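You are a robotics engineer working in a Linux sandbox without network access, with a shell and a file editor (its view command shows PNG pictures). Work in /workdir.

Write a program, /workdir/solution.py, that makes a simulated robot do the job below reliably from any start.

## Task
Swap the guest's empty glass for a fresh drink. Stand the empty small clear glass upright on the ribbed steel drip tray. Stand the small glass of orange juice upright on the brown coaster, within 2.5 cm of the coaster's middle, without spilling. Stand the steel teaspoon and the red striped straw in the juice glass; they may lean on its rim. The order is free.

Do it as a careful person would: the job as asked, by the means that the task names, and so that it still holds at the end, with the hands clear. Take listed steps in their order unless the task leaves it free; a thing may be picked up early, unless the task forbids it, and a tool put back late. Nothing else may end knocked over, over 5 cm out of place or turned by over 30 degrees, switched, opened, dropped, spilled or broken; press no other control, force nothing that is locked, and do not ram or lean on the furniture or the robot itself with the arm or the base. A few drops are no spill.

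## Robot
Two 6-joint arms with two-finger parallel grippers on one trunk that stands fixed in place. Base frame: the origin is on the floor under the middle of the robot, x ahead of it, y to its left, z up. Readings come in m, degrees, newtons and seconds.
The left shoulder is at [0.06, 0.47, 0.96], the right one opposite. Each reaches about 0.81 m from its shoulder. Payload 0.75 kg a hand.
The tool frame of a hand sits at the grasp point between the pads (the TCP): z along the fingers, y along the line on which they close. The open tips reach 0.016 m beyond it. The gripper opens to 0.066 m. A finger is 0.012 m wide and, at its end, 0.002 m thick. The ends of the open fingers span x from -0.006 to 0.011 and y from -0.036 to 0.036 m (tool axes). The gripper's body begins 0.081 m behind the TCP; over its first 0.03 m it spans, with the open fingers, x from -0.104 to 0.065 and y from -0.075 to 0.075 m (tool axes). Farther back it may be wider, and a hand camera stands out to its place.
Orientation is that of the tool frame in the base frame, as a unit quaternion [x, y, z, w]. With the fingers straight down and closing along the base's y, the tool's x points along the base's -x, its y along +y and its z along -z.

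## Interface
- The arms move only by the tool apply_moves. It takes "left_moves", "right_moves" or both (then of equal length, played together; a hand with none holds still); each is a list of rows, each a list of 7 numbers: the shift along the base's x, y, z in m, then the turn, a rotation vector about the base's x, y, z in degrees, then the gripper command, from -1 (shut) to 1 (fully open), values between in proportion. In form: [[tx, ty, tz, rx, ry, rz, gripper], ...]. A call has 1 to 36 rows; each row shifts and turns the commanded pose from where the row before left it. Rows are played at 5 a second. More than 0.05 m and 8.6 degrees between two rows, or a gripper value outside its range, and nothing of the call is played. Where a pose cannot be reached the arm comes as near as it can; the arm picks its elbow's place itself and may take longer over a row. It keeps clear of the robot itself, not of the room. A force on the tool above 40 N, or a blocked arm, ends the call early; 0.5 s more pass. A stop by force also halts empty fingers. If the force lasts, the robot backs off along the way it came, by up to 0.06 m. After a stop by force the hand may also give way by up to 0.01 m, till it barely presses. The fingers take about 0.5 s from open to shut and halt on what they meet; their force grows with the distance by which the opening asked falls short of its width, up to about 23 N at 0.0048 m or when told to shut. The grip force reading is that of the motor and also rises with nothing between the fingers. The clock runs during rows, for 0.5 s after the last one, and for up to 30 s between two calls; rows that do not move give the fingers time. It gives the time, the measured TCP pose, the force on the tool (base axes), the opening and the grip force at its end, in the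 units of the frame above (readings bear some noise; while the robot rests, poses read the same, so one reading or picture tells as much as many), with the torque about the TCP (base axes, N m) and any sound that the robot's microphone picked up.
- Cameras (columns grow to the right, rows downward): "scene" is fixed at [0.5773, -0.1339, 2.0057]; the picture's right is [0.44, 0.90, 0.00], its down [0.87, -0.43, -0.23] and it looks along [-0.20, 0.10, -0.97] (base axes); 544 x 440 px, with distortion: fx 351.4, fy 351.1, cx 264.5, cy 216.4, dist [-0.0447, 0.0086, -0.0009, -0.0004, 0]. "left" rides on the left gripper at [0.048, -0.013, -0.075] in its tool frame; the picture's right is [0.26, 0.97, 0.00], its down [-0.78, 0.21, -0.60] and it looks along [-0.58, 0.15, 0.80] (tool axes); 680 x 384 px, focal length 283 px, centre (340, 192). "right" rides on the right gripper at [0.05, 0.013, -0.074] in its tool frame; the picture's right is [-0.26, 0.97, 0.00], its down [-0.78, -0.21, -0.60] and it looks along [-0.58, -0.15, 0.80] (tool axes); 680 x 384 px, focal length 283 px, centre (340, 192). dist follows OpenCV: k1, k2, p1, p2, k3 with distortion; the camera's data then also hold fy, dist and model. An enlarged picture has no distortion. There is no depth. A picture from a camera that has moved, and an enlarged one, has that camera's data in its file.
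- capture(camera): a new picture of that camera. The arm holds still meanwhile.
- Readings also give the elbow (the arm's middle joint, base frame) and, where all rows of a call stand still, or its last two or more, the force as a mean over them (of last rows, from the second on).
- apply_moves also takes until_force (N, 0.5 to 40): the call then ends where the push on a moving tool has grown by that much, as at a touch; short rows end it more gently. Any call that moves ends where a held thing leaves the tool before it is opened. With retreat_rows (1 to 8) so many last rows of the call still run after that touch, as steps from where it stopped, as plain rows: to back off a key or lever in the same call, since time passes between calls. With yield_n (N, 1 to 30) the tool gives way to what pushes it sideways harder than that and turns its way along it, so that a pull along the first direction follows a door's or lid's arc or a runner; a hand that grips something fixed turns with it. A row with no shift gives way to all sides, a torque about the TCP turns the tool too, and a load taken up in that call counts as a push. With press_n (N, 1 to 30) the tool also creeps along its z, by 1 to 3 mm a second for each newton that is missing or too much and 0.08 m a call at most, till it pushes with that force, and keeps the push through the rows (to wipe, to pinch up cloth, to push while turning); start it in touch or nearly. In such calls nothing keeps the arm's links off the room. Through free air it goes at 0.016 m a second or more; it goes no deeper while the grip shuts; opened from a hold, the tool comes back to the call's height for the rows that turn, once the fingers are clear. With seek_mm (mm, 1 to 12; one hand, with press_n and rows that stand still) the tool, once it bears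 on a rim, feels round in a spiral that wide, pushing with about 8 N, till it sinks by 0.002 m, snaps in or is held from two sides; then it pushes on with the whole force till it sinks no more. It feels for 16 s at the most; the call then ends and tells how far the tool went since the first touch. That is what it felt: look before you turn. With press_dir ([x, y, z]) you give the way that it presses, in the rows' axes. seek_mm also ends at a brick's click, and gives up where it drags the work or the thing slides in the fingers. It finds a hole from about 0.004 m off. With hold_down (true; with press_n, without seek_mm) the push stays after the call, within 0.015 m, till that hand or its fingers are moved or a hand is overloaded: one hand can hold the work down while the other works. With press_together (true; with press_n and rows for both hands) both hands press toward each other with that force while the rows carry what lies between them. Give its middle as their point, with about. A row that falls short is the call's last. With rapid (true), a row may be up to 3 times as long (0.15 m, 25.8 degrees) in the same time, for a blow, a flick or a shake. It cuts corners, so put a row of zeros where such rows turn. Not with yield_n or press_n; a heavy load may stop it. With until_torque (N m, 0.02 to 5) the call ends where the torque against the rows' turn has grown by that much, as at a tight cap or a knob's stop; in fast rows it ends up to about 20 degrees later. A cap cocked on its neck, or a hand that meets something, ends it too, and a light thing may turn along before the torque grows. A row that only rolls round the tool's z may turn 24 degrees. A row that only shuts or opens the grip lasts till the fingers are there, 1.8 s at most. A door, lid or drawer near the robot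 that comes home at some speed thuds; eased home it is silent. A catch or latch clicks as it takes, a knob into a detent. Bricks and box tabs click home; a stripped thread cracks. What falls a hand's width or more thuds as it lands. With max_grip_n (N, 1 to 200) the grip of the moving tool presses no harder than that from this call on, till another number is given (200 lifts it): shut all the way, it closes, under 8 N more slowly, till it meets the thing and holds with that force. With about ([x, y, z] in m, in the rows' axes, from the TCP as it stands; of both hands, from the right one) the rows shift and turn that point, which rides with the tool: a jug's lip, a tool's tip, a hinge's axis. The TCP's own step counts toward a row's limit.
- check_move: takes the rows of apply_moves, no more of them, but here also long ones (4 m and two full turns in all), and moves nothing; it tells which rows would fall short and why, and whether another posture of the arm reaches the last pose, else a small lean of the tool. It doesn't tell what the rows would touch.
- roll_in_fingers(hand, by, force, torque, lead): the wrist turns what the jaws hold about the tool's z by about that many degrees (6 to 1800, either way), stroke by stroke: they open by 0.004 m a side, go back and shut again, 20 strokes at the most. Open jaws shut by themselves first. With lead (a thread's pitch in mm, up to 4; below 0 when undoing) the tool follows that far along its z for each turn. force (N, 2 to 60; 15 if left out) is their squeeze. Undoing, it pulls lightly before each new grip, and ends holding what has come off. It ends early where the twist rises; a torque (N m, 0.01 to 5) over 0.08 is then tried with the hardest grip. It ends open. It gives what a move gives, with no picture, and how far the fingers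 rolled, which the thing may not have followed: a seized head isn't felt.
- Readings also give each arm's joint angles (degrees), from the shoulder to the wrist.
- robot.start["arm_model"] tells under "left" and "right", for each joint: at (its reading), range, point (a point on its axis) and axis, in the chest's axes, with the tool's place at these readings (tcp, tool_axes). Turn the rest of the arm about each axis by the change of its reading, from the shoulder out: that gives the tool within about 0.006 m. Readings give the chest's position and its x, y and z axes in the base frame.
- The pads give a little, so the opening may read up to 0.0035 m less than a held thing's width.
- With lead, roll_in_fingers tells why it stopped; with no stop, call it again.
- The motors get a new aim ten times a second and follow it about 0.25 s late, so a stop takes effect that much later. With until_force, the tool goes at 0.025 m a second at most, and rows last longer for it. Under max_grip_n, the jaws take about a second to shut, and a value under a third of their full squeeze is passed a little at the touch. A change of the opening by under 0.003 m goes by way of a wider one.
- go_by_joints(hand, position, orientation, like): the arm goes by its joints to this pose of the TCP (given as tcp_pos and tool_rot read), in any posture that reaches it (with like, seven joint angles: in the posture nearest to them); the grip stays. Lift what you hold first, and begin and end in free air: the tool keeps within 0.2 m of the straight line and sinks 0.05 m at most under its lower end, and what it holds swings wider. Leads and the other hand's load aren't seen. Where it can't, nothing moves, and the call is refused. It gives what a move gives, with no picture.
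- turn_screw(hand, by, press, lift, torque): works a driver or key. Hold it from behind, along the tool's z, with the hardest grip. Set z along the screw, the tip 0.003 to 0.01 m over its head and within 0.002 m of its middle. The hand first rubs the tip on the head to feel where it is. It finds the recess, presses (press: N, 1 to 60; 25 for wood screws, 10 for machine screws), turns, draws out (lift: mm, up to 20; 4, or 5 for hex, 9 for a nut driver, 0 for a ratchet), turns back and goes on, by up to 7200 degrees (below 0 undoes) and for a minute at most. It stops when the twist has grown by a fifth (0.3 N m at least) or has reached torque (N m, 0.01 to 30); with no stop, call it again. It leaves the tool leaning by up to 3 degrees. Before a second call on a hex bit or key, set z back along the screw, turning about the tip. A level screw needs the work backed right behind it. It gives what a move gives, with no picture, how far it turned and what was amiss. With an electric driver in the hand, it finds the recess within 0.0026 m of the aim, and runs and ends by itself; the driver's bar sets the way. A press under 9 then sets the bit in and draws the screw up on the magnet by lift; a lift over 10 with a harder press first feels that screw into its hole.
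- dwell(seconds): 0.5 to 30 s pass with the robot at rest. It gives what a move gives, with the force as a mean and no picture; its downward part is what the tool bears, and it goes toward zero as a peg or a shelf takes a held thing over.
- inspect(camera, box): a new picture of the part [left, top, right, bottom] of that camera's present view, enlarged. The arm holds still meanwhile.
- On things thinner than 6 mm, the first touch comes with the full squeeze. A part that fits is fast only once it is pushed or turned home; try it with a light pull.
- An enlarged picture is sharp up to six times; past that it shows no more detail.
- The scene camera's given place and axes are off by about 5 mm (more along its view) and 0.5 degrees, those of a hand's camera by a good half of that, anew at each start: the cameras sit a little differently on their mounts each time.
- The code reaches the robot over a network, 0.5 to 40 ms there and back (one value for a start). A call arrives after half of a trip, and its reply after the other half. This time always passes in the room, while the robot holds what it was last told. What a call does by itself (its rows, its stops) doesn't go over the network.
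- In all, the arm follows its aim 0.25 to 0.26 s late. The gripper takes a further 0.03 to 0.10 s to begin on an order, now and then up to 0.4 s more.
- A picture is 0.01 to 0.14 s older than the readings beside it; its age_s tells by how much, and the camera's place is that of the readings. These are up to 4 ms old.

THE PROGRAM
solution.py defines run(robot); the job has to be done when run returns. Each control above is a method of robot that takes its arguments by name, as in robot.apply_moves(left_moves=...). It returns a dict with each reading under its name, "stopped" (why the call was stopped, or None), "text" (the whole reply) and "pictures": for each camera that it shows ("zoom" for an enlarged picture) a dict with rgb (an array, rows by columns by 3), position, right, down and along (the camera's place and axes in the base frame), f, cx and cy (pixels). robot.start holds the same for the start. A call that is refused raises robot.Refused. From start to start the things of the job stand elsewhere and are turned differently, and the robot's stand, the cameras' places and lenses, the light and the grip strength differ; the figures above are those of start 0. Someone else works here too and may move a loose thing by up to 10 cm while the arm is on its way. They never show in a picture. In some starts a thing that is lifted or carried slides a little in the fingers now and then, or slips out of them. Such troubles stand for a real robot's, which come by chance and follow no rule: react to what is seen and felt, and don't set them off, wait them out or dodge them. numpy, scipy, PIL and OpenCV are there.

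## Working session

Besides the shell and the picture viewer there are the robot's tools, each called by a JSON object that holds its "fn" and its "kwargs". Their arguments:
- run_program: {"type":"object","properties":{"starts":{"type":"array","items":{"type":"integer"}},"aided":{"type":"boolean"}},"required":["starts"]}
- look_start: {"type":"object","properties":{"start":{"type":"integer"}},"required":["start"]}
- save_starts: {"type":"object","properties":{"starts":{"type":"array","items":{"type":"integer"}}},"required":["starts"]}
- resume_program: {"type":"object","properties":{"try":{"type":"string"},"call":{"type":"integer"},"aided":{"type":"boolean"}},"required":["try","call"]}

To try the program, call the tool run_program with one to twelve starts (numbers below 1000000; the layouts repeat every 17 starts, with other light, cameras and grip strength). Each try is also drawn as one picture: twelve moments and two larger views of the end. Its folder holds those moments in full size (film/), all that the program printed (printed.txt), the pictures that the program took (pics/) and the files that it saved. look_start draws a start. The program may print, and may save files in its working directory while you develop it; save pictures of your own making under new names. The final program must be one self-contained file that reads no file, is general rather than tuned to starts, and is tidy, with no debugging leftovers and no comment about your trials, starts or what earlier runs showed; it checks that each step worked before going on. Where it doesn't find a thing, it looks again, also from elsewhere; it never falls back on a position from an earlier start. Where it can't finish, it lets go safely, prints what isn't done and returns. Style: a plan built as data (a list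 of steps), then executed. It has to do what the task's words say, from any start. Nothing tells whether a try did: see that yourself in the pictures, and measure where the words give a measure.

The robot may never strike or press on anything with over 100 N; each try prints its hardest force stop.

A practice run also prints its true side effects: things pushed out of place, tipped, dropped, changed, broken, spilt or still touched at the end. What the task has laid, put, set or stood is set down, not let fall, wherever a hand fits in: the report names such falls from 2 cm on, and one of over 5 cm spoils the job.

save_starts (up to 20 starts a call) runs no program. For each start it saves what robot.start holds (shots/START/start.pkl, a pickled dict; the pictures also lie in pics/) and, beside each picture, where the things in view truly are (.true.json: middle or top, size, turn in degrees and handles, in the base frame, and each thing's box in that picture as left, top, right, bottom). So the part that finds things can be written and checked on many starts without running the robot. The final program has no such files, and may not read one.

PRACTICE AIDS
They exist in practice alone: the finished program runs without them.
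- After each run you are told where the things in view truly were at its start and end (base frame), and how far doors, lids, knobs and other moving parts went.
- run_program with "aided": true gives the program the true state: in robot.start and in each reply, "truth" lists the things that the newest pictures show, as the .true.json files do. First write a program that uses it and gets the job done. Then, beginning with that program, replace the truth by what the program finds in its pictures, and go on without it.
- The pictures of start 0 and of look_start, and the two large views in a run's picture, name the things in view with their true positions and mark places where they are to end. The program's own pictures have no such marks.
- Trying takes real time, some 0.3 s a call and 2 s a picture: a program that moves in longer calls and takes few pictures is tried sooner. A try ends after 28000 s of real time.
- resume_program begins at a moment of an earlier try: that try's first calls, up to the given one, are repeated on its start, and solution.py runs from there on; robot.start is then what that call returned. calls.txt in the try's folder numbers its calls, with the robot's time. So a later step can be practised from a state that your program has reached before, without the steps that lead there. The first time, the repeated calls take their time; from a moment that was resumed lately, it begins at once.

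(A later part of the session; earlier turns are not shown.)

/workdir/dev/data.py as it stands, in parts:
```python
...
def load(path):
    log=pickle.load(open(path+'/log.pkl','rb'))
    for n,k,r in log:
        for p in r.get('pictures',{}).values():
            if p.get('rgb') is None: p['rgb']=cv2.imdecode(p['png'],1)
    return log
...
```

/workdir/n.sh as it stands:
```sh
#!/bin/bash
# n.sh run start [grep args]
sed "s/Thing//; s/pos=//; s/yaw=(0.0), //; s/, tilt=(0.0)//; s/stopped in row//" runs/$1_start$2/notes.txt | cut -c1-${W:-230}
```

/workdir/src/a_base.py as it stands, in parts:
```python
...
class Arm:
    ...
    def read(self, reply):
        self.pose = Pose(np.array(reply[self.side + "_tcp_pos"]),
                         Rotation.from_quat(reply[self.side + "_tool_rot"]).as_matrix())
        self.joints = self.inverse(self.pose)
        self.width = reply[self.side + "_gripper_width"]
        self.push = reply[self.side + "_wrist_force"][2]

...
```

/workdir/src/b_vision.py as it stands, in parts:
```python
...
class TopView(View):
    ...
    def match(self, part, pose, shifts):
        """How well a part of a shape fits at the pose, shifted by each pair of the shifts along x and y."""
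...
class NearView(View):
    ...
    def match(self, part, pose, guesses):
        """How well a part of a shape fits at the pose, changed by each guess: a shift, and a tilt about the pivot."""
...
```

{"fn": "run_program", "kwargs": {"starts": [46,47,48,49,50,51,52,53,54,55,56,61], "aided": true}}

```text
start 46: the program ran to its end; ended at 236 s after 166 calls; force stops 0; side effects: none; picture: runs/010_start46/film.png
truly, at the start (base frame, m): small glass middle [0.375, 0.14, 0.949], turned -90.0 degrees; steel drip tray middle [0.519, 0.295, 0.905], turned 84.0 degrees; small glass middle [0.498, -0.028, 0.943], turned -159.0 degrees; coaster middle [0.375, 0.14, 0.903], turned -90.0 degrees; teaspoon middle [0.528, -0.139, 0.907], turned 163.0 degrees; small glass top [0.498, -0.028, 0.908], turned -159.0 degrees; paper straw middle [0.53, -0.272, 0.903], turned -144.0 degrees
truly, at the end (base frame, m): small glass middle [0.516, 0.285, 0.954], turned -68.0 degrees; steel drip tray middle [0.519, 0.295, 0.905], turned 84.0 degrees; small glass middle [0.387, 0.126, 0.949], turned -141.0 degrees; coaster middle [0.376, 0.14, 0.903], turned -90.0 degrees; teaspoon middle [0.403, 0.12, 0.97], turned 166.0 degrees; small glass top [0.387, 0.126, 0.914], turned -141.0 degrees; paper straw middle [0.363, 0.118, 1.003], turned -151.0 degrees
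all done

start 47: the program ran to its end; ended at 179 s after 132 calls; force stops 0; side effects: none; picture: runs/010_start47/film.png
truly, at the start (base frame, m): small glass middle [0.46, -0.045, 0.949], turned -90.0 degrees; steel drip tray middle [0.459, 0.134, 0.905], turned -174.0 degrees; small glass middle [0.558, -0.133, 0.943], turned -99.0 degrees; coaster middle [0.46, -0.045, 0.903], turned -90.0 degrees; teaspoon middle [0.487, -0.323, 0.907], turned 10.0 degrees; small glass top [0.558, -0.133, 0.908], turned -99.0 degrees; paper straw middle [0.588, -0.468, 0.903], turned 17.0 degrees
truly, at the end (base frame, m): small glass middle [0.468, 0.133, 0.954], turned -113.0 degrees; steel drip tray middle [0.459, 0.134, 0.905], turned -174.0 degrees; small glass middle [0.46, -0.046, 0.949], turned -107.0 degrees; coaster middle [0.461, -0.045, 0.903], turned -90.0 degrees; teaspoon middle [0.477, -0.045, 0.971], turned -175.0 degrees; small glass top [0.46, -0.046, 0.914], turned -107.0 degrees; paper straw middle [0.49, -0.068, 0.999], turned 162.0 degrees
all done

start 48: the program ran to its end; ended at 192 s after 137 calls; force stops 0; side effects: none; picture: runs/010_start48/film.png
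truly, at the start (base frame, m): small glass middle [0.41, -0.03, 0.949], turned -90.0 degrees; steel drip tray middle [0.519, 0.247, 0.905], turned -135.0 degrees; small glass middle [0.515, -0.129, 0.943], turned -145.0 degrees; coaster middle [0.41, -0.03, 0.903], turned -90.0 degrees; teaspoon middle [0.472, -0.323, 0.907], turned 7.0 degrees; small glass top [0.515, -0.129, 0.908], turned -145.0 degrees; paper straw middle [0.585, -0.411, 0.903], turned 6.0 degrees
truly, at the end (base frame, m): small glass middle [0.514, 0.224, 0.954], turned -54.0 degrees; steel drip tray middle [0.519, 0.247, 0.905], turned -135.0 degrees; small glass middle [0.409, -0.032, 0.949], turned -134.0 degrees; coaster middle [0.41, -0.03, 0.903], turned -90.0 degrees; teaspoon middle [0.42, -0.045, 0.97], turned 126.0 degrees; paper straw middle [0.407, -0.068, 0.997], turned 102.0 degrees
all done

start 49: the program ran to its end; ended at 202 s after 156 calls; force stops 0; side effects: none; picture: runs/010_start49/film.png
truly, at the start (base frame, m): small glass middle [0.46, -0.006, 0.949], turned -90.0 degrees; steel drip tray middle [0.473, 0.198, 0.905], turned -171.0 degrees; small glass middle [0.501, -0.133, 0.943], turned 121.0 degrees; coaster middle [0.46, -0.006, 0.903], turned -90.0 degrees; teaspoon middle [0.569, -0.286, 0.907], turned -13.0 degrees; small glass top [0.501, -0.133, 0.908], turned 121.0 degrees; paper straw middle [0.551, -0.407, 0.903], turned -48.0 degrees
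truly, at the end (base frame, m): small glass middle [0.46, 0.186, 0.954], turned -88.0 degrees; steel drip tray middle [0.473, 0.198, 0.905], turned -171.0 degrees; small glass middle [0.463, -0.002, 0.949], turned 153.0 degrees; coaster middle [0.461, -0.005, 0.903], turned -90.0 degrees; teaspoon middle [0.479, 0.004, 0.971], turned -143.0 degrees; small glass top [0.463, -0.002, 0.914], turned 153.0 degrees; paper straw middle [0.44, 0.032, 1.002], turned -69.0 degrees
stand the teaspoon in the juice: the spoon has moved
all done

start 50: the program ran to its end; ended at 199 s after 134 calls; force stops 0; side effects: none; picture: runs/010_start50/film.png
truly, at the start (base frame, m): small glass middle [0.46, 0.135, 0.949], turned -90.0 degrees; steel drip tray middle [0.547, 0.433, 0.905], turned -178.0 degrees; small glass middle [0.426, 0.012, 0.943], turned 52.0 degrees; coaster middle [0.46, 0.135, 0.903], turned -90.0 degrees; teaspoon middle [0.528, -0.073, 0.907], turned 2.0 degrees; small glass top [0.426, 0.012, 0.908], turned 52.0 degrees; paper straw middle [0.508, -0.354, 0.903], turned -138.0 degrees
truly, at the end (base frame, m): small glass middle [0.542, 0.432, 0.954], turned -51.0 degrees; steel drip tray middle [0.547, 0.433, 0.905], turned -178.0 degrees; small glass middle [0.461, 0.131, 0.949], turned 59.0 degrees; coaster middle [0.46, 0.135, 0.903], turned -90.0 degrees; teaspoon middle [0.445, 0.122, 0.97], turned 47.0 degrees; small glass top [0.461, 0.131, 0.914], turned 59.0 degrees; paper straw middle [0.47, 0.095, 1.0], turned -103.0 degrees
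all done

start 51: the program ran to its end; ended at 422 s after 334 calls; force stops 0; side effects: none; picture: runs/010_start51/film.png
truly, at the start (base frame, m): small glass middle [0.499, 0.14, 0.949], turned -90.0 degrees; steel drip tray middle [0.404, 0.347, 0.905], turned -178.0 degrees; small glass middle [0.466, 0.025, 0.943], turned -66.0 degrees; coaster middle [0.499, 0.14, 0.903], turned -90.0 degrees; teaspoon middle [0.51, -0.19, 0.907], turned -96.0 degrees; small glass top [0.466, 0.025, 0.908], turned -66.0 degrees; paper straw middle [0.68, -0.281, 0.903], turned 139.0 degrees
truly, at the end (base frame, m): small glass middle [0.395, 0.335, 0.954], turned -77.0 degrees; steel drip tray middle [0.404, 0.347, 0.905], turned -178.0 degrees; small glass middle [0.499, 0.135, 0.949], turned -68.0 degrees; coaster middle [0.5, 0.139, 0.903], turned -90.0 degrees; teaspoon middle [0.488, 0.121, 0.97], turned 65.0 degrees; small glass top [0.499, 0.135, 0.914], turned -68.0 degrees; paper straw middle [0.69, -0.272, 0.903], turned 133.0 degrees
stand the teaspoon in the juice: the fingers missed the spoon
stand the straw in the juice: the fingers missed the straw
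stand the straw in the juice: the fingers missed the straw
stand the straw in the juice: the fingers missed the straw
stand the straw in the juice: the straw has moved
stand the straw in the juice: the fingers missed the straw
stand the straw in the juice: the straw is nowhere to be seen
not done: stand the straw in the juice

start 52: the program ran to its end; ended at 309 s after 219 calls; force stops 0; side effects: none; picture: runs/010_start52/film.png
truly, at the start (base frame, m): small glass middle [0.46, 0.144, 0.949], turned -90.0 degrees; steel drip tray middle [0.614, 0.279, 0.905], turned -174.0 degrees; small glass middle [0.435, -0.067, 0.943], turned -152.0 degrees; coaster middle [0.46, 0.144, 0.903], turned -90.0 degrees; teaspoon middle [0.596, -0.103, 0.907], turned -151.0 degrees; small glass top [0.435, -0.067, 0.908], turned -152.0 degrees; paper straw middle [0.529, -0.282, 0.903], turned -118.0 degrees
truly, at the end (base frame, m): small glass middle [0.624, 0.282, 0.954], turned -53.0 degrees; steel drip tray middle [0.614, 0.279, 0.905], turned -174.0 degrees; small glass middle [0.442, 0.134, 0.949], turned 175.0 degrees; coaster middle [0.444, 0.129, 0.903], turned -95.0 degrees; teaspoon middle [0.447, 0.115, 0.971], turned 79.0 degrees; small glass top [0.442, 0.134, 0.914], turned 175.0 degrees; paper straw middle [0.406, 0.12, 1.002], turned -152.0 degrees
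stand the teaspoon in the juice: the right arm stopped: stopped in row 4 (right hand): the held thing left the tool; the commanded pose is now the measured one
stand the teaspoon in the juice: the right arm stopped: stopped in row 7 (right hand): the held thing left the tool; the commanded pose is now the measured one
all done

start 53: the program ran to its end; ended at 220 s after 159 calls; force stops 0; side effects: none; picture: runs/010_start53/film.png
truly, at the start (base frame, m): small glass middle [0.46, 0.256, 0.949], turned -90.0 degrees; steel drip tray middle [0.552, 0.464, 0.905], turned 44.0 degrees; small glass middle [0.516, 0.079, 0.943], turned -48.0 degrees; coaster middle [0.46, 0.256, 0.903], turned -90.0 degrees; teaspoon middle [0.5, -0.014, 0.907], turned 0.0 degrees; small glass top [0.516, 0.079, 0.908], turned -48.0 degrees; paper straw middle [0.552, -0.2, 0.903], turned 51.0 degrees
truly, at the end (base frame, m): small glass middle [0.548, 0.444, 0.954], turned -61.0 degrees; steel drip tray middle [0.552, 0.464, 0.905], turned 44.0 degrees; small glass middle [0.473, 0.257, 0.949], turned -50.0 degrees; coaster middle [0.461, 0.255, 0.903], turned -90.0 degrees; teaspoon middle [0.473, 0.275, 0.971], turned -78.0 degrees; small glass top [0.473, 0.257, 0.914], turned -50.0 degrees; paper straw middle [0.507, 0.271, 0.999], turned 35.0 degrees
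all done

start 54: the program ran to its end; ended at 300 s after 209 calls; force stops 0; side effects: none; picture: runs/010_start54/film.png
truly, at the start (base frame, m): small glass middle [0.41, 0.264, 0.949], turned -90.0 degrees; steel drip tray middle [0.449, 0.495, 0.905], turned 136.0 degrees; small glass middle [0.395, 0.162, 0.943], turned -106.0 degrees; coaster middle [0.41, 0.264, 0.903], turned -90.0 degrees; teaspoon middle [0.472, -0.003, 0.907], turned 37.0 degrees; small glass top [0.395, 0.162, 0.908], turned -106.0 degrees; paper straw middle [0.495, -0.137, 0.903], turned -5.0 degrees
truly, at the end (base frame, m): small glass middle [0.458, 0.492, 0.954], turned -57.0 degrees; steel drip tray middle [0.449, 0.495, 0.905], turned 136.0 degrees; small glass middle [0.413, 0.265, 0.949], turned -96.0 degrees; coaster middle [0.41, 0.263, 0.903], turned -90.0 degrees; teaspoon middle [0.424, 0.25, 0.971], turned 143.0 degrees; small glass top [0.413, 0.265, 0.914], turned -96.0 degrees; paper straw middle [0.449, 0.266, 0.996], turned -10.0 degrees
stand the straw in the juice: the fingers missed the straw
all done

start 55: the program ran to its end; ended at 229 s after 168 calls; force stops 0; side effects: none; picture: runs/010_start55/film.png
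truly, at the start (base frame, m): small glass middle [0.46, 0.156, 0.949], turned -90.0 degrees; steel drip tray middle [0.525, 0.368, 0.905], turned 153.0 degrees; small glass middle [0.418, -0.017, 0.943], turned -60.0 degrees; coaster middle [0.46, 0.156, 0.903], turned -90.0 degrees; teaspoon middle [0.544, -0.14, 0.907], turned 137.0 degrees; small glass top [0.418, -0.017, 0.908], turned -60.0 degrees; paper straw middle [0.557, -0.302, 0.903], turned -44.0 degrees
truly, at the end (base frame, m): small glass middle [0.539, 0.385, 0.954], turned -67.0 degrees; steel drip tray middle [0.525, 0.368, 0.905], turned 152.0 degrees; small glass middle [0.458, 0.153, 0.949], turned -68.0 degrees; coaster middle [0.461, 0.155, 0.903], turned -90.0 degrees; teaspoon middle [0.476, 0.155, 0.971], turned -160.0 degrees; small glass top [0.458, 0.153, 0.914], turned -68.0 degrees; paper straw middle [0.423, 0.154, 0.995], turned 9.0 degrees
all done

start 56: the program ran to its end; ended at 261 s after 189 calls; force stops 0; side effects: none; picture: runs/010_start56/film.png
truly, at the start (base frame, m): small glass middle [0.46, -0.014, 0.949], turned -90.0 degrees; steel drip tray middle [0.612, 0.231, 0.905], turned 88.0 degrees; small glass middle [0.577, -0.159, 0.943], turned 12.0 degrees; coaster middle [0.46, -0.014, 0.903], turned -90.0 degrees; teaspoon middle [0.541, -0.301, 0.907], turned 173.0 degrees; small glass top [0.577, -0.159, 0.908], turned 12.0 degrees; paper straw middle [0.594, -0.365, 0.903], turned -2.0 degrees
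truly, at the end (base frame, m): small glass middle [0.614, 0.215, 0.954], turned -77.0 degrees; steel drip tray middle [0.612, 0.231, 0.905], turned 88.0 degrees; small glass middle [0.464, -0.009, 0.949], turned 42.0 degrees; coaster middle [0.462, -0.013, 0.903], turned -91.0 degrees; teaspoon middle [0.47, 0.007, 0.97], turned -102.0 degrees; small glass top [0.464, -0.009, 0.914], turned 42.0 degrees; paper straw middle [0.45, 0.0, 1.013], turned -21.0 degrees
all done

start 61: the program ran to its end; ended at 719 s after 609 calls; force stops 0; side effects: none; picture: runs/010_start61/film.png
truly, at the start (base frame, m): small glass middle [0.585, 0.14, 0.949], turned -90.0 degrees; steel drip tray middle [0.603, 0.42, 0.905], turned 153.0 degrees; small glass middle [0.469, -0.084, 0.943], turned 70.0 degrees; coaster middle [0.585, 0.14, 0.903], turned -90.0 degrees; teaspoon middle [0.64, -0.144, 0.907], turned -157.0 degrees; small glass top [0.469, -0.084, 0.908], turned 70.0 degrees; paper straw middle [0.592, -0.286, 0.903], turned -128.0 degrees
truly, at the end (base frame, m): small glass middle [0.604, 0.422, 0.954], turned -60.0 degrees; steel drip tray middle [0.603, 0.42, 0.905], turned 153.0 degrees; small glass middle [0.591, 0.138, 0.949], turned 151.0 degrees; coaster middle [0.586, 0.139, 0.903], turned -91.0 degrees; teaspoon middle [0.618, 0.051, 0.905], turned 92.0 degrees; small glass top [0.591, 0.138, 0.914], turned 151.0 degrees; paper straw middle [0.568, 0.112, 0.994], turned 48.0 degrees
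stand the empty glass on the drip tray: the fingers missed the empty
stand the empty glass on the drip tray: the hand cameras do not show the empty
stand the empty glass on the drip tray: the empty is nowhere to be seen
stand the empty glass on the drip tray: the empty is nowhere to be seen
stand the teaspoon in the juice: the right arm stopped: stopped in row 11 (right hand): the held thing left the tool; the commanded pose is now the measured one
stand the juice on the coaster: the coaster is not free
stand the teaspoon in the juice: the spoon has moved
stand the teaspoon in the juice: no arm can take the spoon to the juice
stand the teaspoon in the juice: no arm can take the spoon to the juice
stand the straw in the juice: the fingers missed the straw
stand the teaspoon in the juice: no arm can take the spoon to the juice
stand the teaspoon in the juice: no arm can take the spoon to the juice
stand the teaspoon in the juice: no arm can take the spoon to the juice
not done: stand the teaspoon in the juice
```

```bash
cd /workdir; W=250 ./n.sh 010 51 | grep -v "look ('tray\|look ('coaster\|look ('empty\|look ('juice" | tail -n +16 | cut -c1-235
```

```text
[57 78s c31] shut tcp [0.488, 0.052, 0.98] miss [-1, -1, 0] w 3.5 | true [0.471, 0.022, 0.944] yaw -58.0 tilt 2 z [0.899, 0.988]
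[58 80s c31] lifted tcp [0.492, 0.059, 0.998] miss [0, 0, -9] w 3.5 | true [0.473, 0.03, 0.961] yaw -59.0 tilt 2 z [0.916, 1.005]
[59 83s c31] carried tcp [0.527, 0.164, 1.006] miss [1, 0, -2] w 3.5 | true [0.504, 0.137, 0.969] yaw -68.0 tilt 2 z [0.924, 1.013]
[66 88s c31] down nominal z 0.986 tcp [0.524, 0.163, 0.986] miss [0, 0, 0] w 3.8 | true [0.501, 0.136, 0.949] yaw -68.0 tilt 2 z [0.905, 0.994]
[67 89s c31] open tcp [0.524, 0.163, 0.986] miss [0, 0, 0] w 39.9 | true [0.499, 0.135, 0.949] yaw -68.0 tilt 0 z [0.906, 0.991]
[74 95s c32] look ('straw', ([ 0.675, -0.287,  0.9  ]), yaw=(-0.733), score=1.387) | true [0.68, -0.281, 0.903] yaw 139.0 tilt 0 z [0.9, 0.906]
[75 95s c32] look ('spoon', ([ 0.503, -0.195,  0.9  ]), yaw=(-1.658), score=1.695) | true [0.51, -0.19, 0.907] yaw -96.0 tilt 0 z [0.9, 0.914]
[75 95s c40] direct 15.9 relayed 3.9 ('spoon', ([ 0.48, -0.21,  0.9 ]), yaw=(1.178), score=0.0)
[75 95s c40] rod spoon right flip False pitch -15 roll 0 from 0.095
[77 109s c40] hand ('spoon', ([ 0.513, -0.19 ,  0.9  ]), yaw=(-1.640), score=0.693) tcp [0.5, -0.165, 0.946] miss [-5, -1, -13] w 66.0 | true [0.51, -0.19, 0.907] yaw -96.0 tilt 0 z [0.9, 0.914]
[79 110s c40] hand ('spoon', ([ 0.514, -0.187,  0.9  ]), yaw=(-1.640), score=0.671) tcp [0.514, -0.161, 0.958] miss [-1, -1, -1] w 66.0 | true [0.51, -0.19, 0.907] yaw -96.0 tilt 0 z [0.9, 0.914]
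[87 116s c40] touched nominal z 0.917 tcp [0.517, -0.166, 0.921] miss [1, 0, 3] w 29.9 | true [0.51, -0.19, 0.907] yaw -96.0 tilt 0 z [0.9, 0.914]
[88 118s c41] shut tcp [0.519, -0.164, 0.927] miss [2, 1, 9] w 0.2 | true [0.516, -0.191, 0.907] yaw -101.0 tilt 18 z [0.896, 0.919]
[89 119s c41] lifted tcp [0.518, -0.165, 0.948] miss [3, 0, 1] w 0.2 | true [0.516, -0.191, 0.907] yaw -101.0 tilt 18 z [0.896, 0.919] | mine [0.517, -0.188, 0.937] yaw -94 el -1 footz 0.938
[89 119s c41] TROUBLE the fingers missed the spoon | true [0.516, -0.191, 0.907] yaw -101.0 tilt 18 z [0.896, 0.919]
[96 125s c41] look ('straw', ([ 0.675, -0.288,  0.9  ]), yaw=(-0.733), score=1.382) | true [0.68, -0.281, 0.903] yaw 139.0 tilt 0 z [0.9, 0.906]
[97 125s c42] look ('spoon', ([ 0.509, -0.196,  0.9  ]), yaw=(-1.762), score=1.743) | true [0.516, -0.191, 0.907] yaw -101.0 tilt 18 z [0.896, 0.919]
[97 125s c48] direct inf relayed 3.9 ('spoon', ([ 0.48, -0.21,  0.9 ]), yaw=(-0.785), score=0.0)
[97 125s c48] rod spoon right flip False pitch -15 roll 0 from 0.077
[99 138s c48] hand ('spoon', ([ 0.518, -0.196,  0.9  ]), yaw=(-1.727), score=0.617) tcp [0.522, -0.156, 0.953] miss [-4, 2, -6] w 65.9 | true [0.516, -0.191, 0.907] yaw -101.0 tilt 18 z [0.896, 0.919]
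[101 139s c49] hand ('spoon', ([ 0.518, -0.191,  0.9  ]), yaw=(-1.745), score=0.651) tcp [0.524, -0.166, 0.951] miss [1, 0, -8] w 65.9 | true [0.516, -0.191, 0.907] yaw -101.0 tilt 18 z [0.896, 0.919]
[109 146s c49] touched nominal z 0.917 tcp [0.518, -0.187, 0.919] miss [0, 0, 0] w 29.6 | true [0.516, -0.191, 0.907] yaw -101.0 tilt 18 z [0.896, 0.919]
[110 147s c49] shut tcp [0.518, -0.187, 0.919] miss [0, 0, 0] w 5.2 | true [0.518, -0.191, 0.907] yaw -101.0 tilt 9 z [0.897, 0.917]
[111 148s c49] lifted tcp [0.519, -0.188, 0.942] miss [0, -1, -5] w 5.2 | true [0.519, -0.193, 0.931] yaw -101.0 tilt 9 z [0.922, 0.94] | mine [0.518, -0.192, 0.931] yaw -100 el -0 footz 0.932
[119 158s c49] laid tcp [0.486, -0.204, 0.918] miss [-1, -1, 1] w 30.3 | true [0.489, -0.207, 0.907] yaw -45.0 tilt 5 z [0.899, 0.915]
[126 163s c50] look ('straw', ([ 0.675, -0.287,  0.9  ]), yaw=(-0.733), score=1.387) | true [0.68, -0.281, 0.903] yaw 139.0 tilt 0 z [0.9, 0.906]
[127 163s c50] look ('spoon', ([ 0.482, -0.211,  0.9  ]), yaw=(-0.802), score=1.560) | true [0.489, -0.207, 0.907] yaw -45.0 tilt 5 z [0.899, 0.915]
[127 163s c58] direct 3.7 relayed 3.7 ('spoon', ([ 0.48, -0.21,  0.9 ]), yaw=(-0.785), score=0.0)
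[128 163s c58] rod spoon right flip False pitch 30 roll 0 from 0.096
[130 178s c59] hand ('spoon', ([ 0.489, -0.198,  0.9  ]), yaw=(-0.750), score=0.625) tcp [0.44, -0.153, 0.948] miss [-1, 1, -7] w 66.0 | true [0.489, -0.207, 0.907] yaw -45.0 tilt 5 z [0.899, 0.915]
[132 179s c59] hand ('spoon', ([ 0.49 , -0.199,  0.9  ]), yaw=(-0.750), score=0.597) tcp [0.437, -0.148, 0.95] miss [0, 1, -6] w 66.0 | true [0.489, -0.207, 0.907] yaw -45.0 tilt 5 z [0.899, 0.915]
[141 187s c59] touched nominal z 0.916 tcp [0.465, -0.177, 0.918] miss [-1, 0, 0] w 30.3 | true [0.489, -0.207, 0.907] yaw -45.0 tilt 5 z [0.899, 0.915]
[142 188s c59] shut tcp [0.466, -0.176, 0.918] miss [0, 0, 0] w 1.3 | true [0.491, -0.205, 0.911] yaw -54.0 tilt 86 z [0.889, 0.932]
[143 189s c59] lifted tcp [0.468, -0.176, 0.946] miss [2, 1, -1] w 1.3 | true [0.492, -0.206, 0.938] yaw -55.0 tilt 87 z [0.918, 0.959] | mine [0.492, -0.199, 0.934] yaw -43 el 1 footz 0.933
[148 201s c59] entry tcp [0.472, 0.109, 1.102] miss [1, 1, -5] w 1.3 | true [0.477, 0.13, 1.067] yaw 77.0 tilt 90 z [0.996, 1.138] | mine [0.482, 0.126, 1.074] yaw 39 el 70 footz 1.008
[149 201s c60] still ('juice', ([0.492, 0.129, 0.906]), score=1.760) | true [0.499, 0.135, 0.949] yaw -68.0 tilt 0 z [0.906, 0.991]
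[151 204s c60] final tcp [0.476, 0.112, 1.015] miss [-1, -1, 2] w 1.3 | true [0.48, 0.136, 0.984] yaw 76.0 tilt 90 z [0.913, 1.055] | mine [0.487, 0.129, 0.987] yaw 39 el 70 footz 0.921
[152 206s c60] released tcp [0.476, 0.112, 1.015] miss [-1, -1, 2] w 24.5 | true [0.489, 0.121, 0.971] yaw 65.0 tilt 56 z [0.908, 1.034]
[154 213s c60] parked tcp [0.266, -0.646, 1.142] miss [-1, -3, 22] w 24.5 | true [0.488, 0.121, 0.97] yaw 65.0 tilt 56 z [0.908, 1.033]
[159 213s c60] look ('straw', ([ 0.675, -0.288,  0.9  ]), yaw=(-0.733), score=1.380) | true [0.68, -0.281, 0.903] yaw 139.0 tilt 0 z [0.9, 0.906]
[160 213s c61] look ('spoon', ([0.491, 0.129, 0.906]), yaw=(-1.937), standing=True, score=0.948) | true [0.488, 0.121, 0.97] yaw 65.0 tilt 56 z [0.908, 1.033]
[160 213s c69] direct 3.7 relayed 5.5 ('straw', ([ 0.62, -0.28,  0.9 ]), yaw=(0.392), score=0.0)
[161 213s c69] rod straw right flip False pitch 30 roll 7 from 0.160
[163 228s c69] hand ('straw', ([ 0.685, -0.276,  0.9  ]), yaw=(-0.698), score=0.807) tcp [0.602, -0.21, 0.952] miss [-4, 2, -3] w 65.9 | true [0.68, -0.281, 0.903] yaw 139.0 tilt 0 z [0.9, 0.906]
[170 234s c69] touched nominal z 0.917 tcp [0.633, -0.234, 0.922] miss [0, 0, 1] w 30.0 | true [0.68, -0.281, 0.903] yaw 139.0 tilt 0 z [0.9, 0.906]
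[171 235s c69] shut tcp [0.633, -0.233, 0.926] miss [0, 1, 5] w 0.2 | true [0.682, -0.279, 0.903] yaw 136.0 tilt 23 z [0.899, 0.907]
[172 236s c69] lifted tcp [0.632, -0.232, 0.949] miss [0, 1, 1] w 0.2 | true [0.682, -0.279, 0.903] yaw 136.0 tilt 23 z [0.899, 0.907] | mine [0.684, -0.274, 0.934] yaw -40 el 1 footz 0.933
[172 236s c69] TROUBLE the fingers missed the straw | true [0.682, -0.279, 0.903] yaw 136.0 tilt 23 z [0.899, 0.907]
[179 242s c70] look ('straw', ([ 0.675, -0.285,  0.9  ]), yaw=(-0.750), score=1.356) | true [0.682, -0.279, 0.903] yaw 136.0 tilt 23 z [0.899, 0.907]
[180 242s c71] look ('spoon', ([0.491, 0.129, 0.906]), yaw=(-1.937), standing=True, score=0.952) | true [0.488, 0.121, 0.97] yaw 65.0 tilt 56 z [0.908, 1.033]
[180 242s c77] direct 4.5 relayed 5.9 ('straw', ([ 0.62, -0.28,  0.9 ]), yaw=(0.392), score=0.0)
[181 242s c77] rod straw right flip False pitch 30 roll 7 from 0.160
[183 255s c78] hand ('straw', ([ 0.686, -0.274,  0.9  ]), yaw=(-0.733), score=0.757) tcp [0.606, -0.208, 0.946] miss [-3, -1, -9] w 66.1 | true [0.682, -0.279, 0.903] yaw 136.0 tilt 23 z [0.899, 0.907]
[192 263s c78] touched nominal z 0.917 tcp [0.633, -0.23, 0.921] miss [-1, 0, 1] w 30.1 | true [0.682, -0.279, 0.903] yaw 136.0 tilt 23 z [0.899, 0.907]
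[193 264s c78] shut tcp [0.633, -0.229, 0.926] miss [-1, 0, 5] w 0.2 | true [0.684, -0.278, 0.903] yaw 135.0 tilt 23 z [0.899, 0.907]
[194 265s c78] lifted tcp [0.634, -0.228, 0.949] miss [0, 1, 2] w 0.2 | true [0.684, -0.278, 0.903] yaw 135.0 tilt 23 z [0.899, 0.907] | mine [0.686, -0.273, 0.934] yaw -42 el 1 footz 0.933
[194 265s c78] TROUBLE the fingers missed the straw | true [0.684, -0.278, 0.903] yaw 135.0 tilt 23 z [0.899, 0.907]
[214 271s c83] look ('straw', ([ 0.676, -0.282,  0.9  ]), yaw=(-0.785), score=1.347) | true [0.684, -0.278, 0.903] yaw 135.0 tilt 23 z [0.899, 0.907]
[215 271s c84] look ('spoon', ([0.491, 0.129, 0.906]), yaw=(-1.972), standing=True, score=0.944) | true [0.488, 0.121, 0.97] yaw 65.0 tilt 56 z [0.908, 1.033]
[215 271s c91] direct 5.5 relayed 7.9 ('straw', ([ 0.62, -0.28,  0.9 ]), yaw=(-0.392), score=0.0)
[216 271s c92] rod straw right flip False pitch 30 roll 14 from 0.160
[218 290s c92] hand ('straw', ([ 0.689, -0.273,  0.9  ]), yaw=(-0.715), score=0.773) tcp [0.606, -0.206, 0.944] miss [-4, 0, -10] w 66.3 | true [0.684, -0.278, 0.903] yaw 135.0 tilt 23 z [0.899, 0.907]
[223 295s c92] touched nominal z 0.917 tcp [0.636, -0.231, 0.923] miss [0, 0, 0] w 29.9 | true [0.684, -0.278, 0.903] yaw 135.0 tilt 23 z [0.899, 0.907]
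[224 296s c92] shut tcp [0.635, -0.23, 0.925] miss [-1, 0, 2] w 0.0 | true [0.685, -0.276, 0.903] yaw 134.0 tilt 23 z [0.899, 0.907]
[225 297s c92] lifted tcp [0.636, -0.232, 0.944] miss [0, -2, -4] w 0.0 | true [0.685, -0.276, 0.903] yaw 134.0 tilt 23 z [0.899, 0.907] | mine [0.69, -0.274, 0.928] yaw -41 el 1 footz 0.927
[225 297s c92] TROUBLE the fingers missed the straw | true [0.685, -0.276, 0.903] yaw 134.0 tilt 23 z [0.899, 0.907]
[246 304s c99] look None | true [0.685, -0.276, 0.903] yaw 134.0 tilt 23 z [0.899, 0.907]
[247 304s c99] look ('spoon', ([0.491, 0.129, 0.906]), yaw=(-1.937), standing=True, score=0.948) | true [0.488, 0.121, 0.97] yaw 65.0 tilt 56 z [0.908, 1.033]
[261 338s c104] sweep ('straw', ([ 0.677, -0.236,  0.9       ]), yaw=(-0.750), score=0.929) | true [0.685, -0.276, 0.903] yaw 134.0 tilt 23 z [0.899, 0.907]
[261 338s c110] direct 7.4 relayed 9.9 ('straw', ([ 0.62 , -0.245,  0.9  ]), yaw=(0.392), score=0.0)
[262 338s c110] rod straw right flip False pitch 30 roll 14 from 0.160
[264 350s c111] hand ('straw', ([ 0.686, -0.270,  0.9       ]), yaw=(-0.767), score=0.745) tcp [0.608, -0.163, 0.942] miss [-3, 2, -13] w 66.0 | true [0.685, -0.276, 0.903] yaw 134.0 tilt 23 z [0.899, 0.907]
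[264 350s c111] TROUBLE the straw has moved | true [0.685, -0.276, 0.903] yaw 134.0 tilt 23 z [0.899, 0.907]
[284 356s c117] look None | true [0.685, -0.276, 0.903] yaw 134.0 tilt 23 z [0.899, 0.907]
[285 356s c117] look ('spoon', ([0.491, 0.129, 0.906]), yaw=(-1.937), standing=True, score=0.951) | true [0.488, 0.121, 0.97] yaw 65.0 tilt 56 z [0.908, 1.033]
[299 389s c122] sweep ('straw', ([ 0.679, -0.237,  0.9       ]), yaw=(-0.767), score=1.027) | true [0.685, -0.276, 0.903] yaw 134.0 tilt 23 z [0.899, 0.907]
[299 389s c128] direct 8.5 relayed 10.6 ('straw', ([ 0.62 , -0.245,  0.9  ]), yaw=(0.392), score=0.0)
[300 389s c128] rod straw right flip False pitch 30 roll 14 from 0.160
[302 401s c128] hand ('straw', ([ 0.686, -0.271,  0.9       ]), yaw=(-0.767), score=0.740) tcp [0.609, -0.166, 0.939] miss [-6, -2, -15] w 66.0 | true [0.685, -0.276, 0.903] yaw 134.0 tilt 23 z [0.899, 0.907]
[304 402s c129] hand ('straw', ([ 0.692, -0.275,  0.9       ]), yaw=(-0.750), score=0.745) tcp [0.61, -0.206, 0.943] miss [1, 1, -11] w 66.0 | true [0.685, -0.276, 0.903] yaw 134.0 tilt 23 z [0.899, 0.907]
[310 408s c129] touched nominal z 0.917 tcp [0.641, -0.231, 0.924] miss [0, 0, 0] w 30.0 | true [0.685, -0.276, 0.903] yaw 134.0 tilt 23 z [0.899, 0.907]
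[311 409s c129] shut tcp [0.642, -0.23, 0.925] miss [0, 1, 2] w 0.0 | true [0.69, -0.272, 0.903] yaw 133.0 tilt 67 z [0.899, 0.907]
[312 410s c129] lifted tcp [0.642, -0.229, 0.952] miss [1, 2, 5] w 0.0 | true [0.69, -0.272, 0.903] yaw 133.0 tilt 67 z [0.899, 0.907] | mine [0.694, -0.272, 0.937] yaw -43 el 1 footz 0.936
[312 410s c129] TROUBLE the fingers missed the straw | true [0.69, -0.272, 0.903] yaw 133.0 tilt 67 z [0.899, 0.907]
[333 416s c134] look None | true [0.69, -0.272, 0.903] yaw 133.0 tilt 67 z [0.899, 0.907]
[334 416s c135] look ('spoon', ([0.491, 0.129, 0.906]), yaw=(-1.937), standing=True, score=0.952) | true [0.488, 0.121, 0.97] yaw 65.0 tilt 56 z [0.908, 1.033]
[334 416s c135] TROUBLE the straw is nowhere to be seen | true [0.69, -0.272, 0.903] yaw 133.0 tilt 67 z [0.899, 0.907]
```

View /workdir/runs/010_start51/film.png

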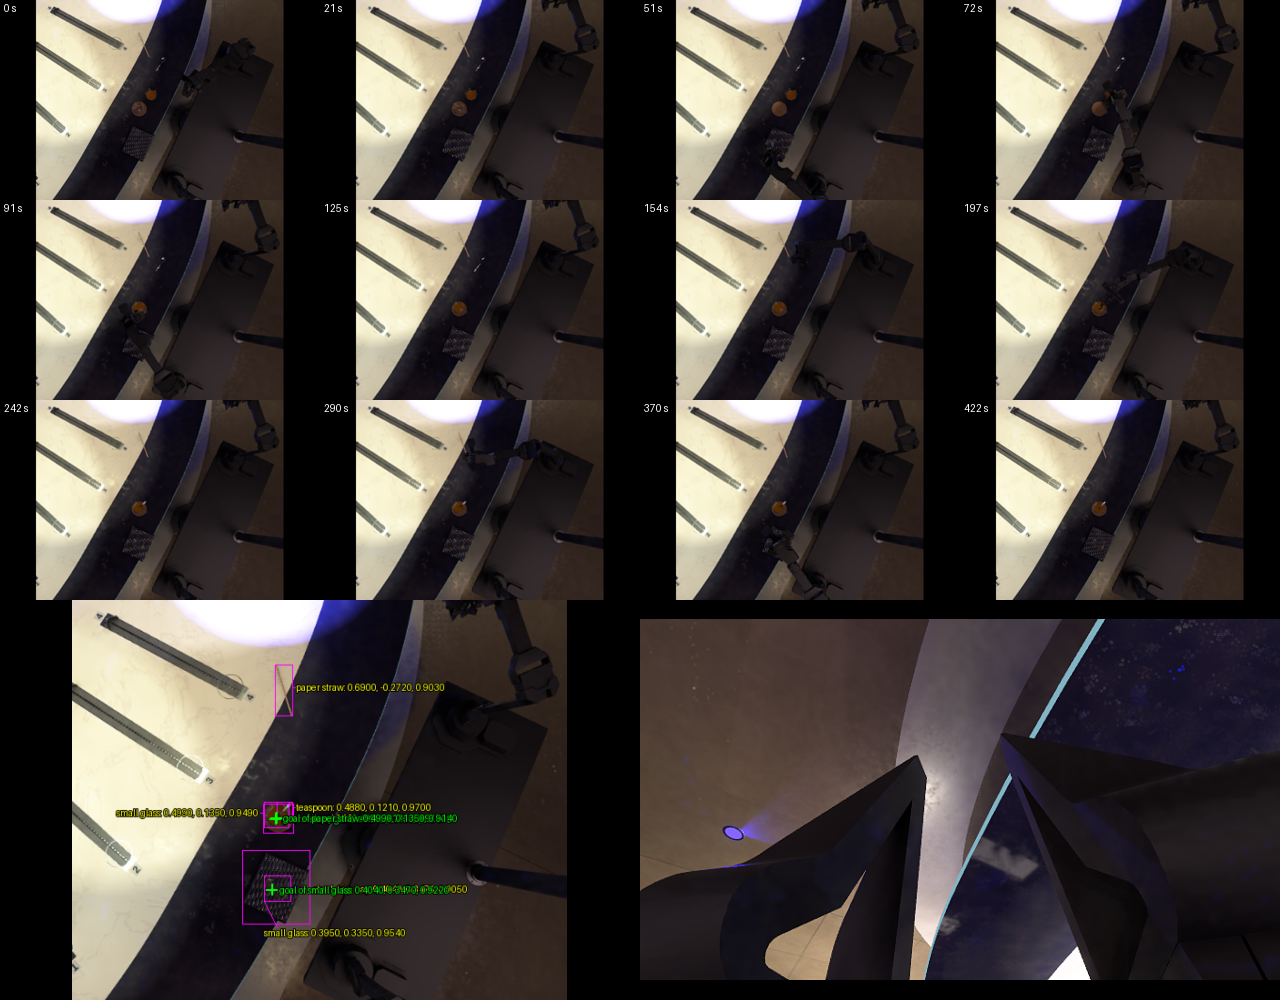

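```bash
cd /workdir; cat > dev/grasps.py <<'E'
import sys,re,glob,pickle,numpy as np
from scipy.spatial.transform import Rotation
for d in sorted(sum([glob.glob(f'runs/{r}_start*') for r in sys.argv[1].split(',')],[])):
    log=pickle.load(open(d+'/log.pkl','rb')); L=open(d+'/notes.txt').read().split('\n')
    for j,l in enumerate(L):
        m=re.match(r'\[\d+ .*?\] rod (\w+) (\w+) flip (\w+) pitch (\S+) roll (\S+)',l)
        if m: g=m.groups()
        m=re.match(r'\[(\d+) .*?\] touched nominal z (\S+)',l)
        if not m: continue
        i=int(m[1]); nom=float(m[2]); s=g[1]; w=log[i+2][2].get(s+'_gripper_width',0)*1e3 if i+2<len(log) else 0
        if len(sys.argv)>2 and sys.argv[2]=='miss' and w>.6: continue
        seq=[]
        for k in range(i-7,i+2):
            n,a,r=log[k]
            if n!='apply_moves': continue
            dz=sum(x[2] for x in a[s+'_moves'])*1e3
            seq.append(f"{dz:+.0f}:{(r[s+'_tcp_pos'][2]-nom)*1e3:.1f}/{r[s+'_wrist_force'][2]:.0f}")
        r=log[i][2]; el=r[s+'_joint angles'][3]
        print(d[-2:],g[0],s[0],g[2][0],'p'+g[3],'r'+g[4],f'el{el:.0f}',' '.join(seq[-8:]),f'w{w:.1f}','MISS' if w<.6 else '')
E
python3 dev/grasps.py 010
```

```text
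46 spoon r F p-25 r0 el63 +3:10.0/-8 -5:8.5/0 -17:8.1/3 -9:4.6/5 -4:1.8/5 -4:0.9/10 +20:2.0/-6 +0:3.3/-0 w5.5 
46 spoon r F p10 r0 el68 -178:36.7/5 +8:23.5/2 -33:8.0/5 -3:7.5/4 -4:4.4/6 -4:2.1/10 +16:3.4/-0 +0:3.5/-0 w6.7 
46 straw r F p20 r0 el106 -18:29.5/-0 -27:7.0/6 -3:3.8/6 -4:0.2/6 -4:-2.0/11 -4:-2.1/14 +15:-1.6/-4 +0:-1.3/0 w4.5 
47 spoon r F p20 r0 el113 -183:42.7/6 -7:29.9/-1 -27:7.9/7 -4:3.1/7 -4:2.8/18 -4:2.7/20 +16:3.1/2 +0:3.2/0 w6.5 
47 straw r F p20 r0 el103 -184:40.9/6 -6:29.0/0 -26:7.4/5 -4:3.6/6 -4:2.0/12 -4:1.7/18 +15:2.4/-1 +0:2.8/0 w4.3 
48 spoon r F p20 r0 el114 +2:40.9/-2 -11:28.9/-2 -26:8.8/7 -4:4.6/7 -4:1.8/14 -4:1.6/21 +14:2.6/3 +0:2.4/-0 w6.4 
48 straw r F p20 r0 el104 -19:27.6/-3 -26:8.2/6 +5:8.0/-0 -9:4.6/6 -4:1.7/9 -4:1.4/18 +15:1.7/1 +0:2.1/0 w4.4 
49 spoon r F p10 r0 el60 -19:33.9/-5 -29:8.5/6 -4:4.6/5 -4:0.8/8 -4:0.6/16 -4:0.6/18 +19:0.8/-4 +0:0.8/6 w6.9 
49 straw r F p20 r0 el93 +7:41.3/-1 -11:30.6/-2 -27:7.7/6 -4:3.5/5 -4:1.2/9 -4:1.0/18 +14:1.2/0 +0:1.3/-0 w4.7 
50 spoon r F p30 r0 el71 +11:34.9/-2 -6:28.5/-4 -25:8.9/6 -4:4.9/6 -4:2.1/12 -4:2.0/14 +17:2.3/3 +0:3.0/3 w6.9 
50 straw r F p30 r0 el121 +4:37.8/-1 -8:28.8/0 -26:8.9/6 -4:5.0/6 -4:4.5/14 -4:4.2/20 +16:4.5/-1 +0:4.6/-1 w4.7 
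51 spoon r F p-15 r0 el65 -34:4.6/4 +7:9.3/-4 -10:4.0/6 -4:1.5/8 -4:1.3/9 -4:1.3/14 +20:4.4/-4 +0:10.3/-1 w0.2 MISS
51 spoon r F p-15 r0 el70 -39:11.9/6 +2:10.2/-2 -2:8.6/-3 -9:3.6/6 -4:1.5/11 -4:1.3/16 +16:1.6/4 +0:1.6/1 w5.2 
51 spoon r F p30 r0 el78 +1:9.7/-2 -9:5.4/6 -4:1.4/8 -4:1.2/12 -4:1.4/18 +19:1.7/6 +3:1.7/-2 +0:1.8/1 w1.3 
51 straw r F p30 r7 el48 -6:25.9/-2 -24:4.1/11 +8:9.4/-4 -10:4.1/6 -4:3.8/14 -4:3.7/16 +20:5.1/-1 +0:8.5/-2 w0.2 MISS
51 straw r F p30 r7 el44 -4:10.2/-4 -1:10.1/1 -10:3.9/6 -4:3.6/15 -4:3.6/17 +20:3.9/5 +3:4.4/-5 +0:8.8/-4 w0.2 MISS
51 straw r F p30 r14 el56 -192:27.5/6 +5:27.3/-2 -25:7.7/5 -4:5.9/12 -4:5.9/14 +18:6.2/5 +0:7.9/2 w0.0 MISS
51 straw r F p30 r14 el52 +25:26.3/1 -14:34.9/-2 -31:9.8/7 -5:6.2/9 -4:6.0/15 -4:6.0/17 +22:6.5/-0 +0:8.4/1 w0.0 MISS
52 spoon r T p-35 r0 el67 -15:28.7/-3 -26:8.9/7 -4:4.1/8 -4:0.5/8 -4:-1.3/9 -4:-1.6/13 +19:-1.7/1 +0:-1.6/1 w6.0 
52 spoon r T p-35 r0 el64 +5:22.9/-4 -22:8.5/7 -4:3.8/7 -4:-0.4/6 -4:-1.2/11 -4:-1.4/16 +19:-1.4/1 +0:-1.2/0 w4.2 
52 spoon r T p-35 r0 el54 +4:23.4/-4 -23:8.0/8 -4:3.4/6 -4:0.5/6 -4:-1.1/12 -4:-1.2/11 +20:-1.2/2 +0:-1.3/1 w4.4 
52 spoon l F p30 r0 el61 -193:30.0/6 +3:25.1/-5 -23:7.7/7 -3:5.5/10 -4:5.4/14 +17:5.5/-0 +0:5.7/-0 w6.4 
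52 straw r F p30 r0 el108 -3:28.3/-0 -25:9.0/7 -4:5.3/7 -4:1.4/7 -4:-0.1/15 -4:-0.1/20 +16:0.0/-2 +0:0.0/1 w4.8 
53 spoon l F p30 r-7 el44 +12:35.0/-4 -6:28.6/-4 -12:8.8/7 -10:9.2/2 -11:8.8/17 +19:9.3/-4 +0:10.6/-0 w5.9 
53 straw r F p-25 r0 el77 -41:14.5/6 +1:10.3/1 -2:7.2/-2 -9:3.1/6 -4:0.0/5 -4:-0.1/10 +15:0.0/0 +0:0.4/0 w4.2 
53 straw l F p30 r0 el50 +27:27.8/2 -15:35.3/-4 -30:10.5/6 -5:6.1/10 -4:5.8/14 -4:5.7/17 +22:6.3/1 +0:6.7/2 w4.5 
54 spoon r F p30 r0 el72 -7:28.6/-3 -26:6.8/6 +7:8.7/-1 -9:4.0/4 -4:3.9/12 -4:3.8/14 +19:4.1/2 +0:4.5/-0 w5.7 
54 spoon l F p30 r0 el68 +1:28.9/-2 -26:9.0/7 -4:4.6/6 -4:0.5/9 -4:0.3/15 -4:0.3/16 +19:0.5/1 +0:-0.4/0 w7.1 
54 straw r F p0 r0 el60 -25:6.3/5 +6:8.6/-2 -9:3.7/5 -4:0.9/5 -4:-0.8/10 -4:-0.8/13 +18:1.7/-4 +0:6.2/2 w0.0 MISS
54 straw r F p-25 r0 el68 -2:10.0/-1 -2:9.7/2 -9:2.2/2 -4:-0.1/8 -4:-0.4/12 -4:-0.5/16 +19:-0.2/1 +0:-0.3/4 w4.2 
54 straw l F p30 r0 el72 +2:26.0/-3 -24:8.7/6 -4:4.7/7 -4:1.2/8 -4:1.0/14 -4:1.0/16 +20:1.1/-3 +0:1.1/1 w4.3 
55 spoon r F p-35 r-7 el61 +6:9.3/-6 -22:6.3/3 -8:0.2/5 -4:0.0/9 -4:0.1/5 -4:0.1/10 +23:0.3/-0 +0:0.1/0 w5.1 
55 spoon l F p30 r0 el60 +10:36.0/-4 -7:28.1/-4 -25:8.3/6 -4:5.5/10 -4:5.4/15 +17:5.6/5 +0:5.3/3 w6.2 
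55 straw r F p10 r0 el76 -26:8.7/6 +5:8.6/-3 -9:1.6/8 -4:1.4/14 -4:1.2/16 +15:1.5/7 +3:1.6/-2 +0:1.7/0 w4.5 
56 spoon r F p-15 r0 el81 -39:13.5/6 -4:9.6/7 -5:3.2/6 -4:0.8/11 -4:0.6/16 -4:0.5/19 +19:0.9/-1 +0:1.1/-0 w6.1 
56 spoon r F p10 r0 el87 -12:30.4/-3 -26:8.7/6 +5:8.1/-2 -8:5.0/5 -4:1.7/10 -4:1.6/16 +15:1.8/2 +0:1.9/0 w6.0 
56 straw r F p20 r0 el96 -185:42.0/7 -7:28.3/-2 -26:8.2/6 -4:3.0/8 -4:2.7/16 -4:2.6/20 +17:3.0/3 +0:3.5/4 w4.1 
61 spoon r T p-35 r0 el55 -192:32.2/7 +1:26.1/-4 -25:7.7/6 -3:2.6/5 -4:2.3/13 -4:2.2/16 +19:2.6/-0 +0:2.6/1 w5.3 
61 spoon r T p-35 r-14 el49 -190:27.1/5 +5:25.6/-1 -25:6.6/9 -3:6.6/5 -4:6.6/10 +20:6.7/3 +0:6.6/3 w5.2 
61 spoon l F p20 r7 el59 -9:27.9/-2 -26:8.1/6 -4:4.3/6 -4:0.1/6 -4:-2.5/8 -4:-2.8/15 +17:-2.5/-4 +0:-2.3/0 w6.8 
61 straw r F p-35 r0 el76 -10:2.2/3 -4:-1.8/6 -4:-2.3/10 -4:-2.7/14 -4:-2.9/16 +21:-2.7/6 +3:-2.6/2 +0:-2.9/2 w4.5 
61 straw l F p30 r0 el68 -28:9.6/5 -5:4.5/5 -4:1.0/5 -4:-2.5/6 -4:-4.0/12 -4:-4.2/15 +19:-3.9/-3 +0:-2.2/3 w0.2 MISS
61 straw l F p30 r0 el65 +4:9.4/-2 -10:3.2/2 -4:0.4/6 -4:-2.8/5 -4:-4.1/9 -4:-4.4/16 +19:-4.2/-2 +0:-3.8/-0 w4.5 
61 straw l F p30 r0 el82 +8:36.4/-4 -7:28.3/-3 -25:8.5/6 -4:6.3/10 -4:6.4/15 +17:6.6/-3 +0:6.8/1 w4.7 
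```

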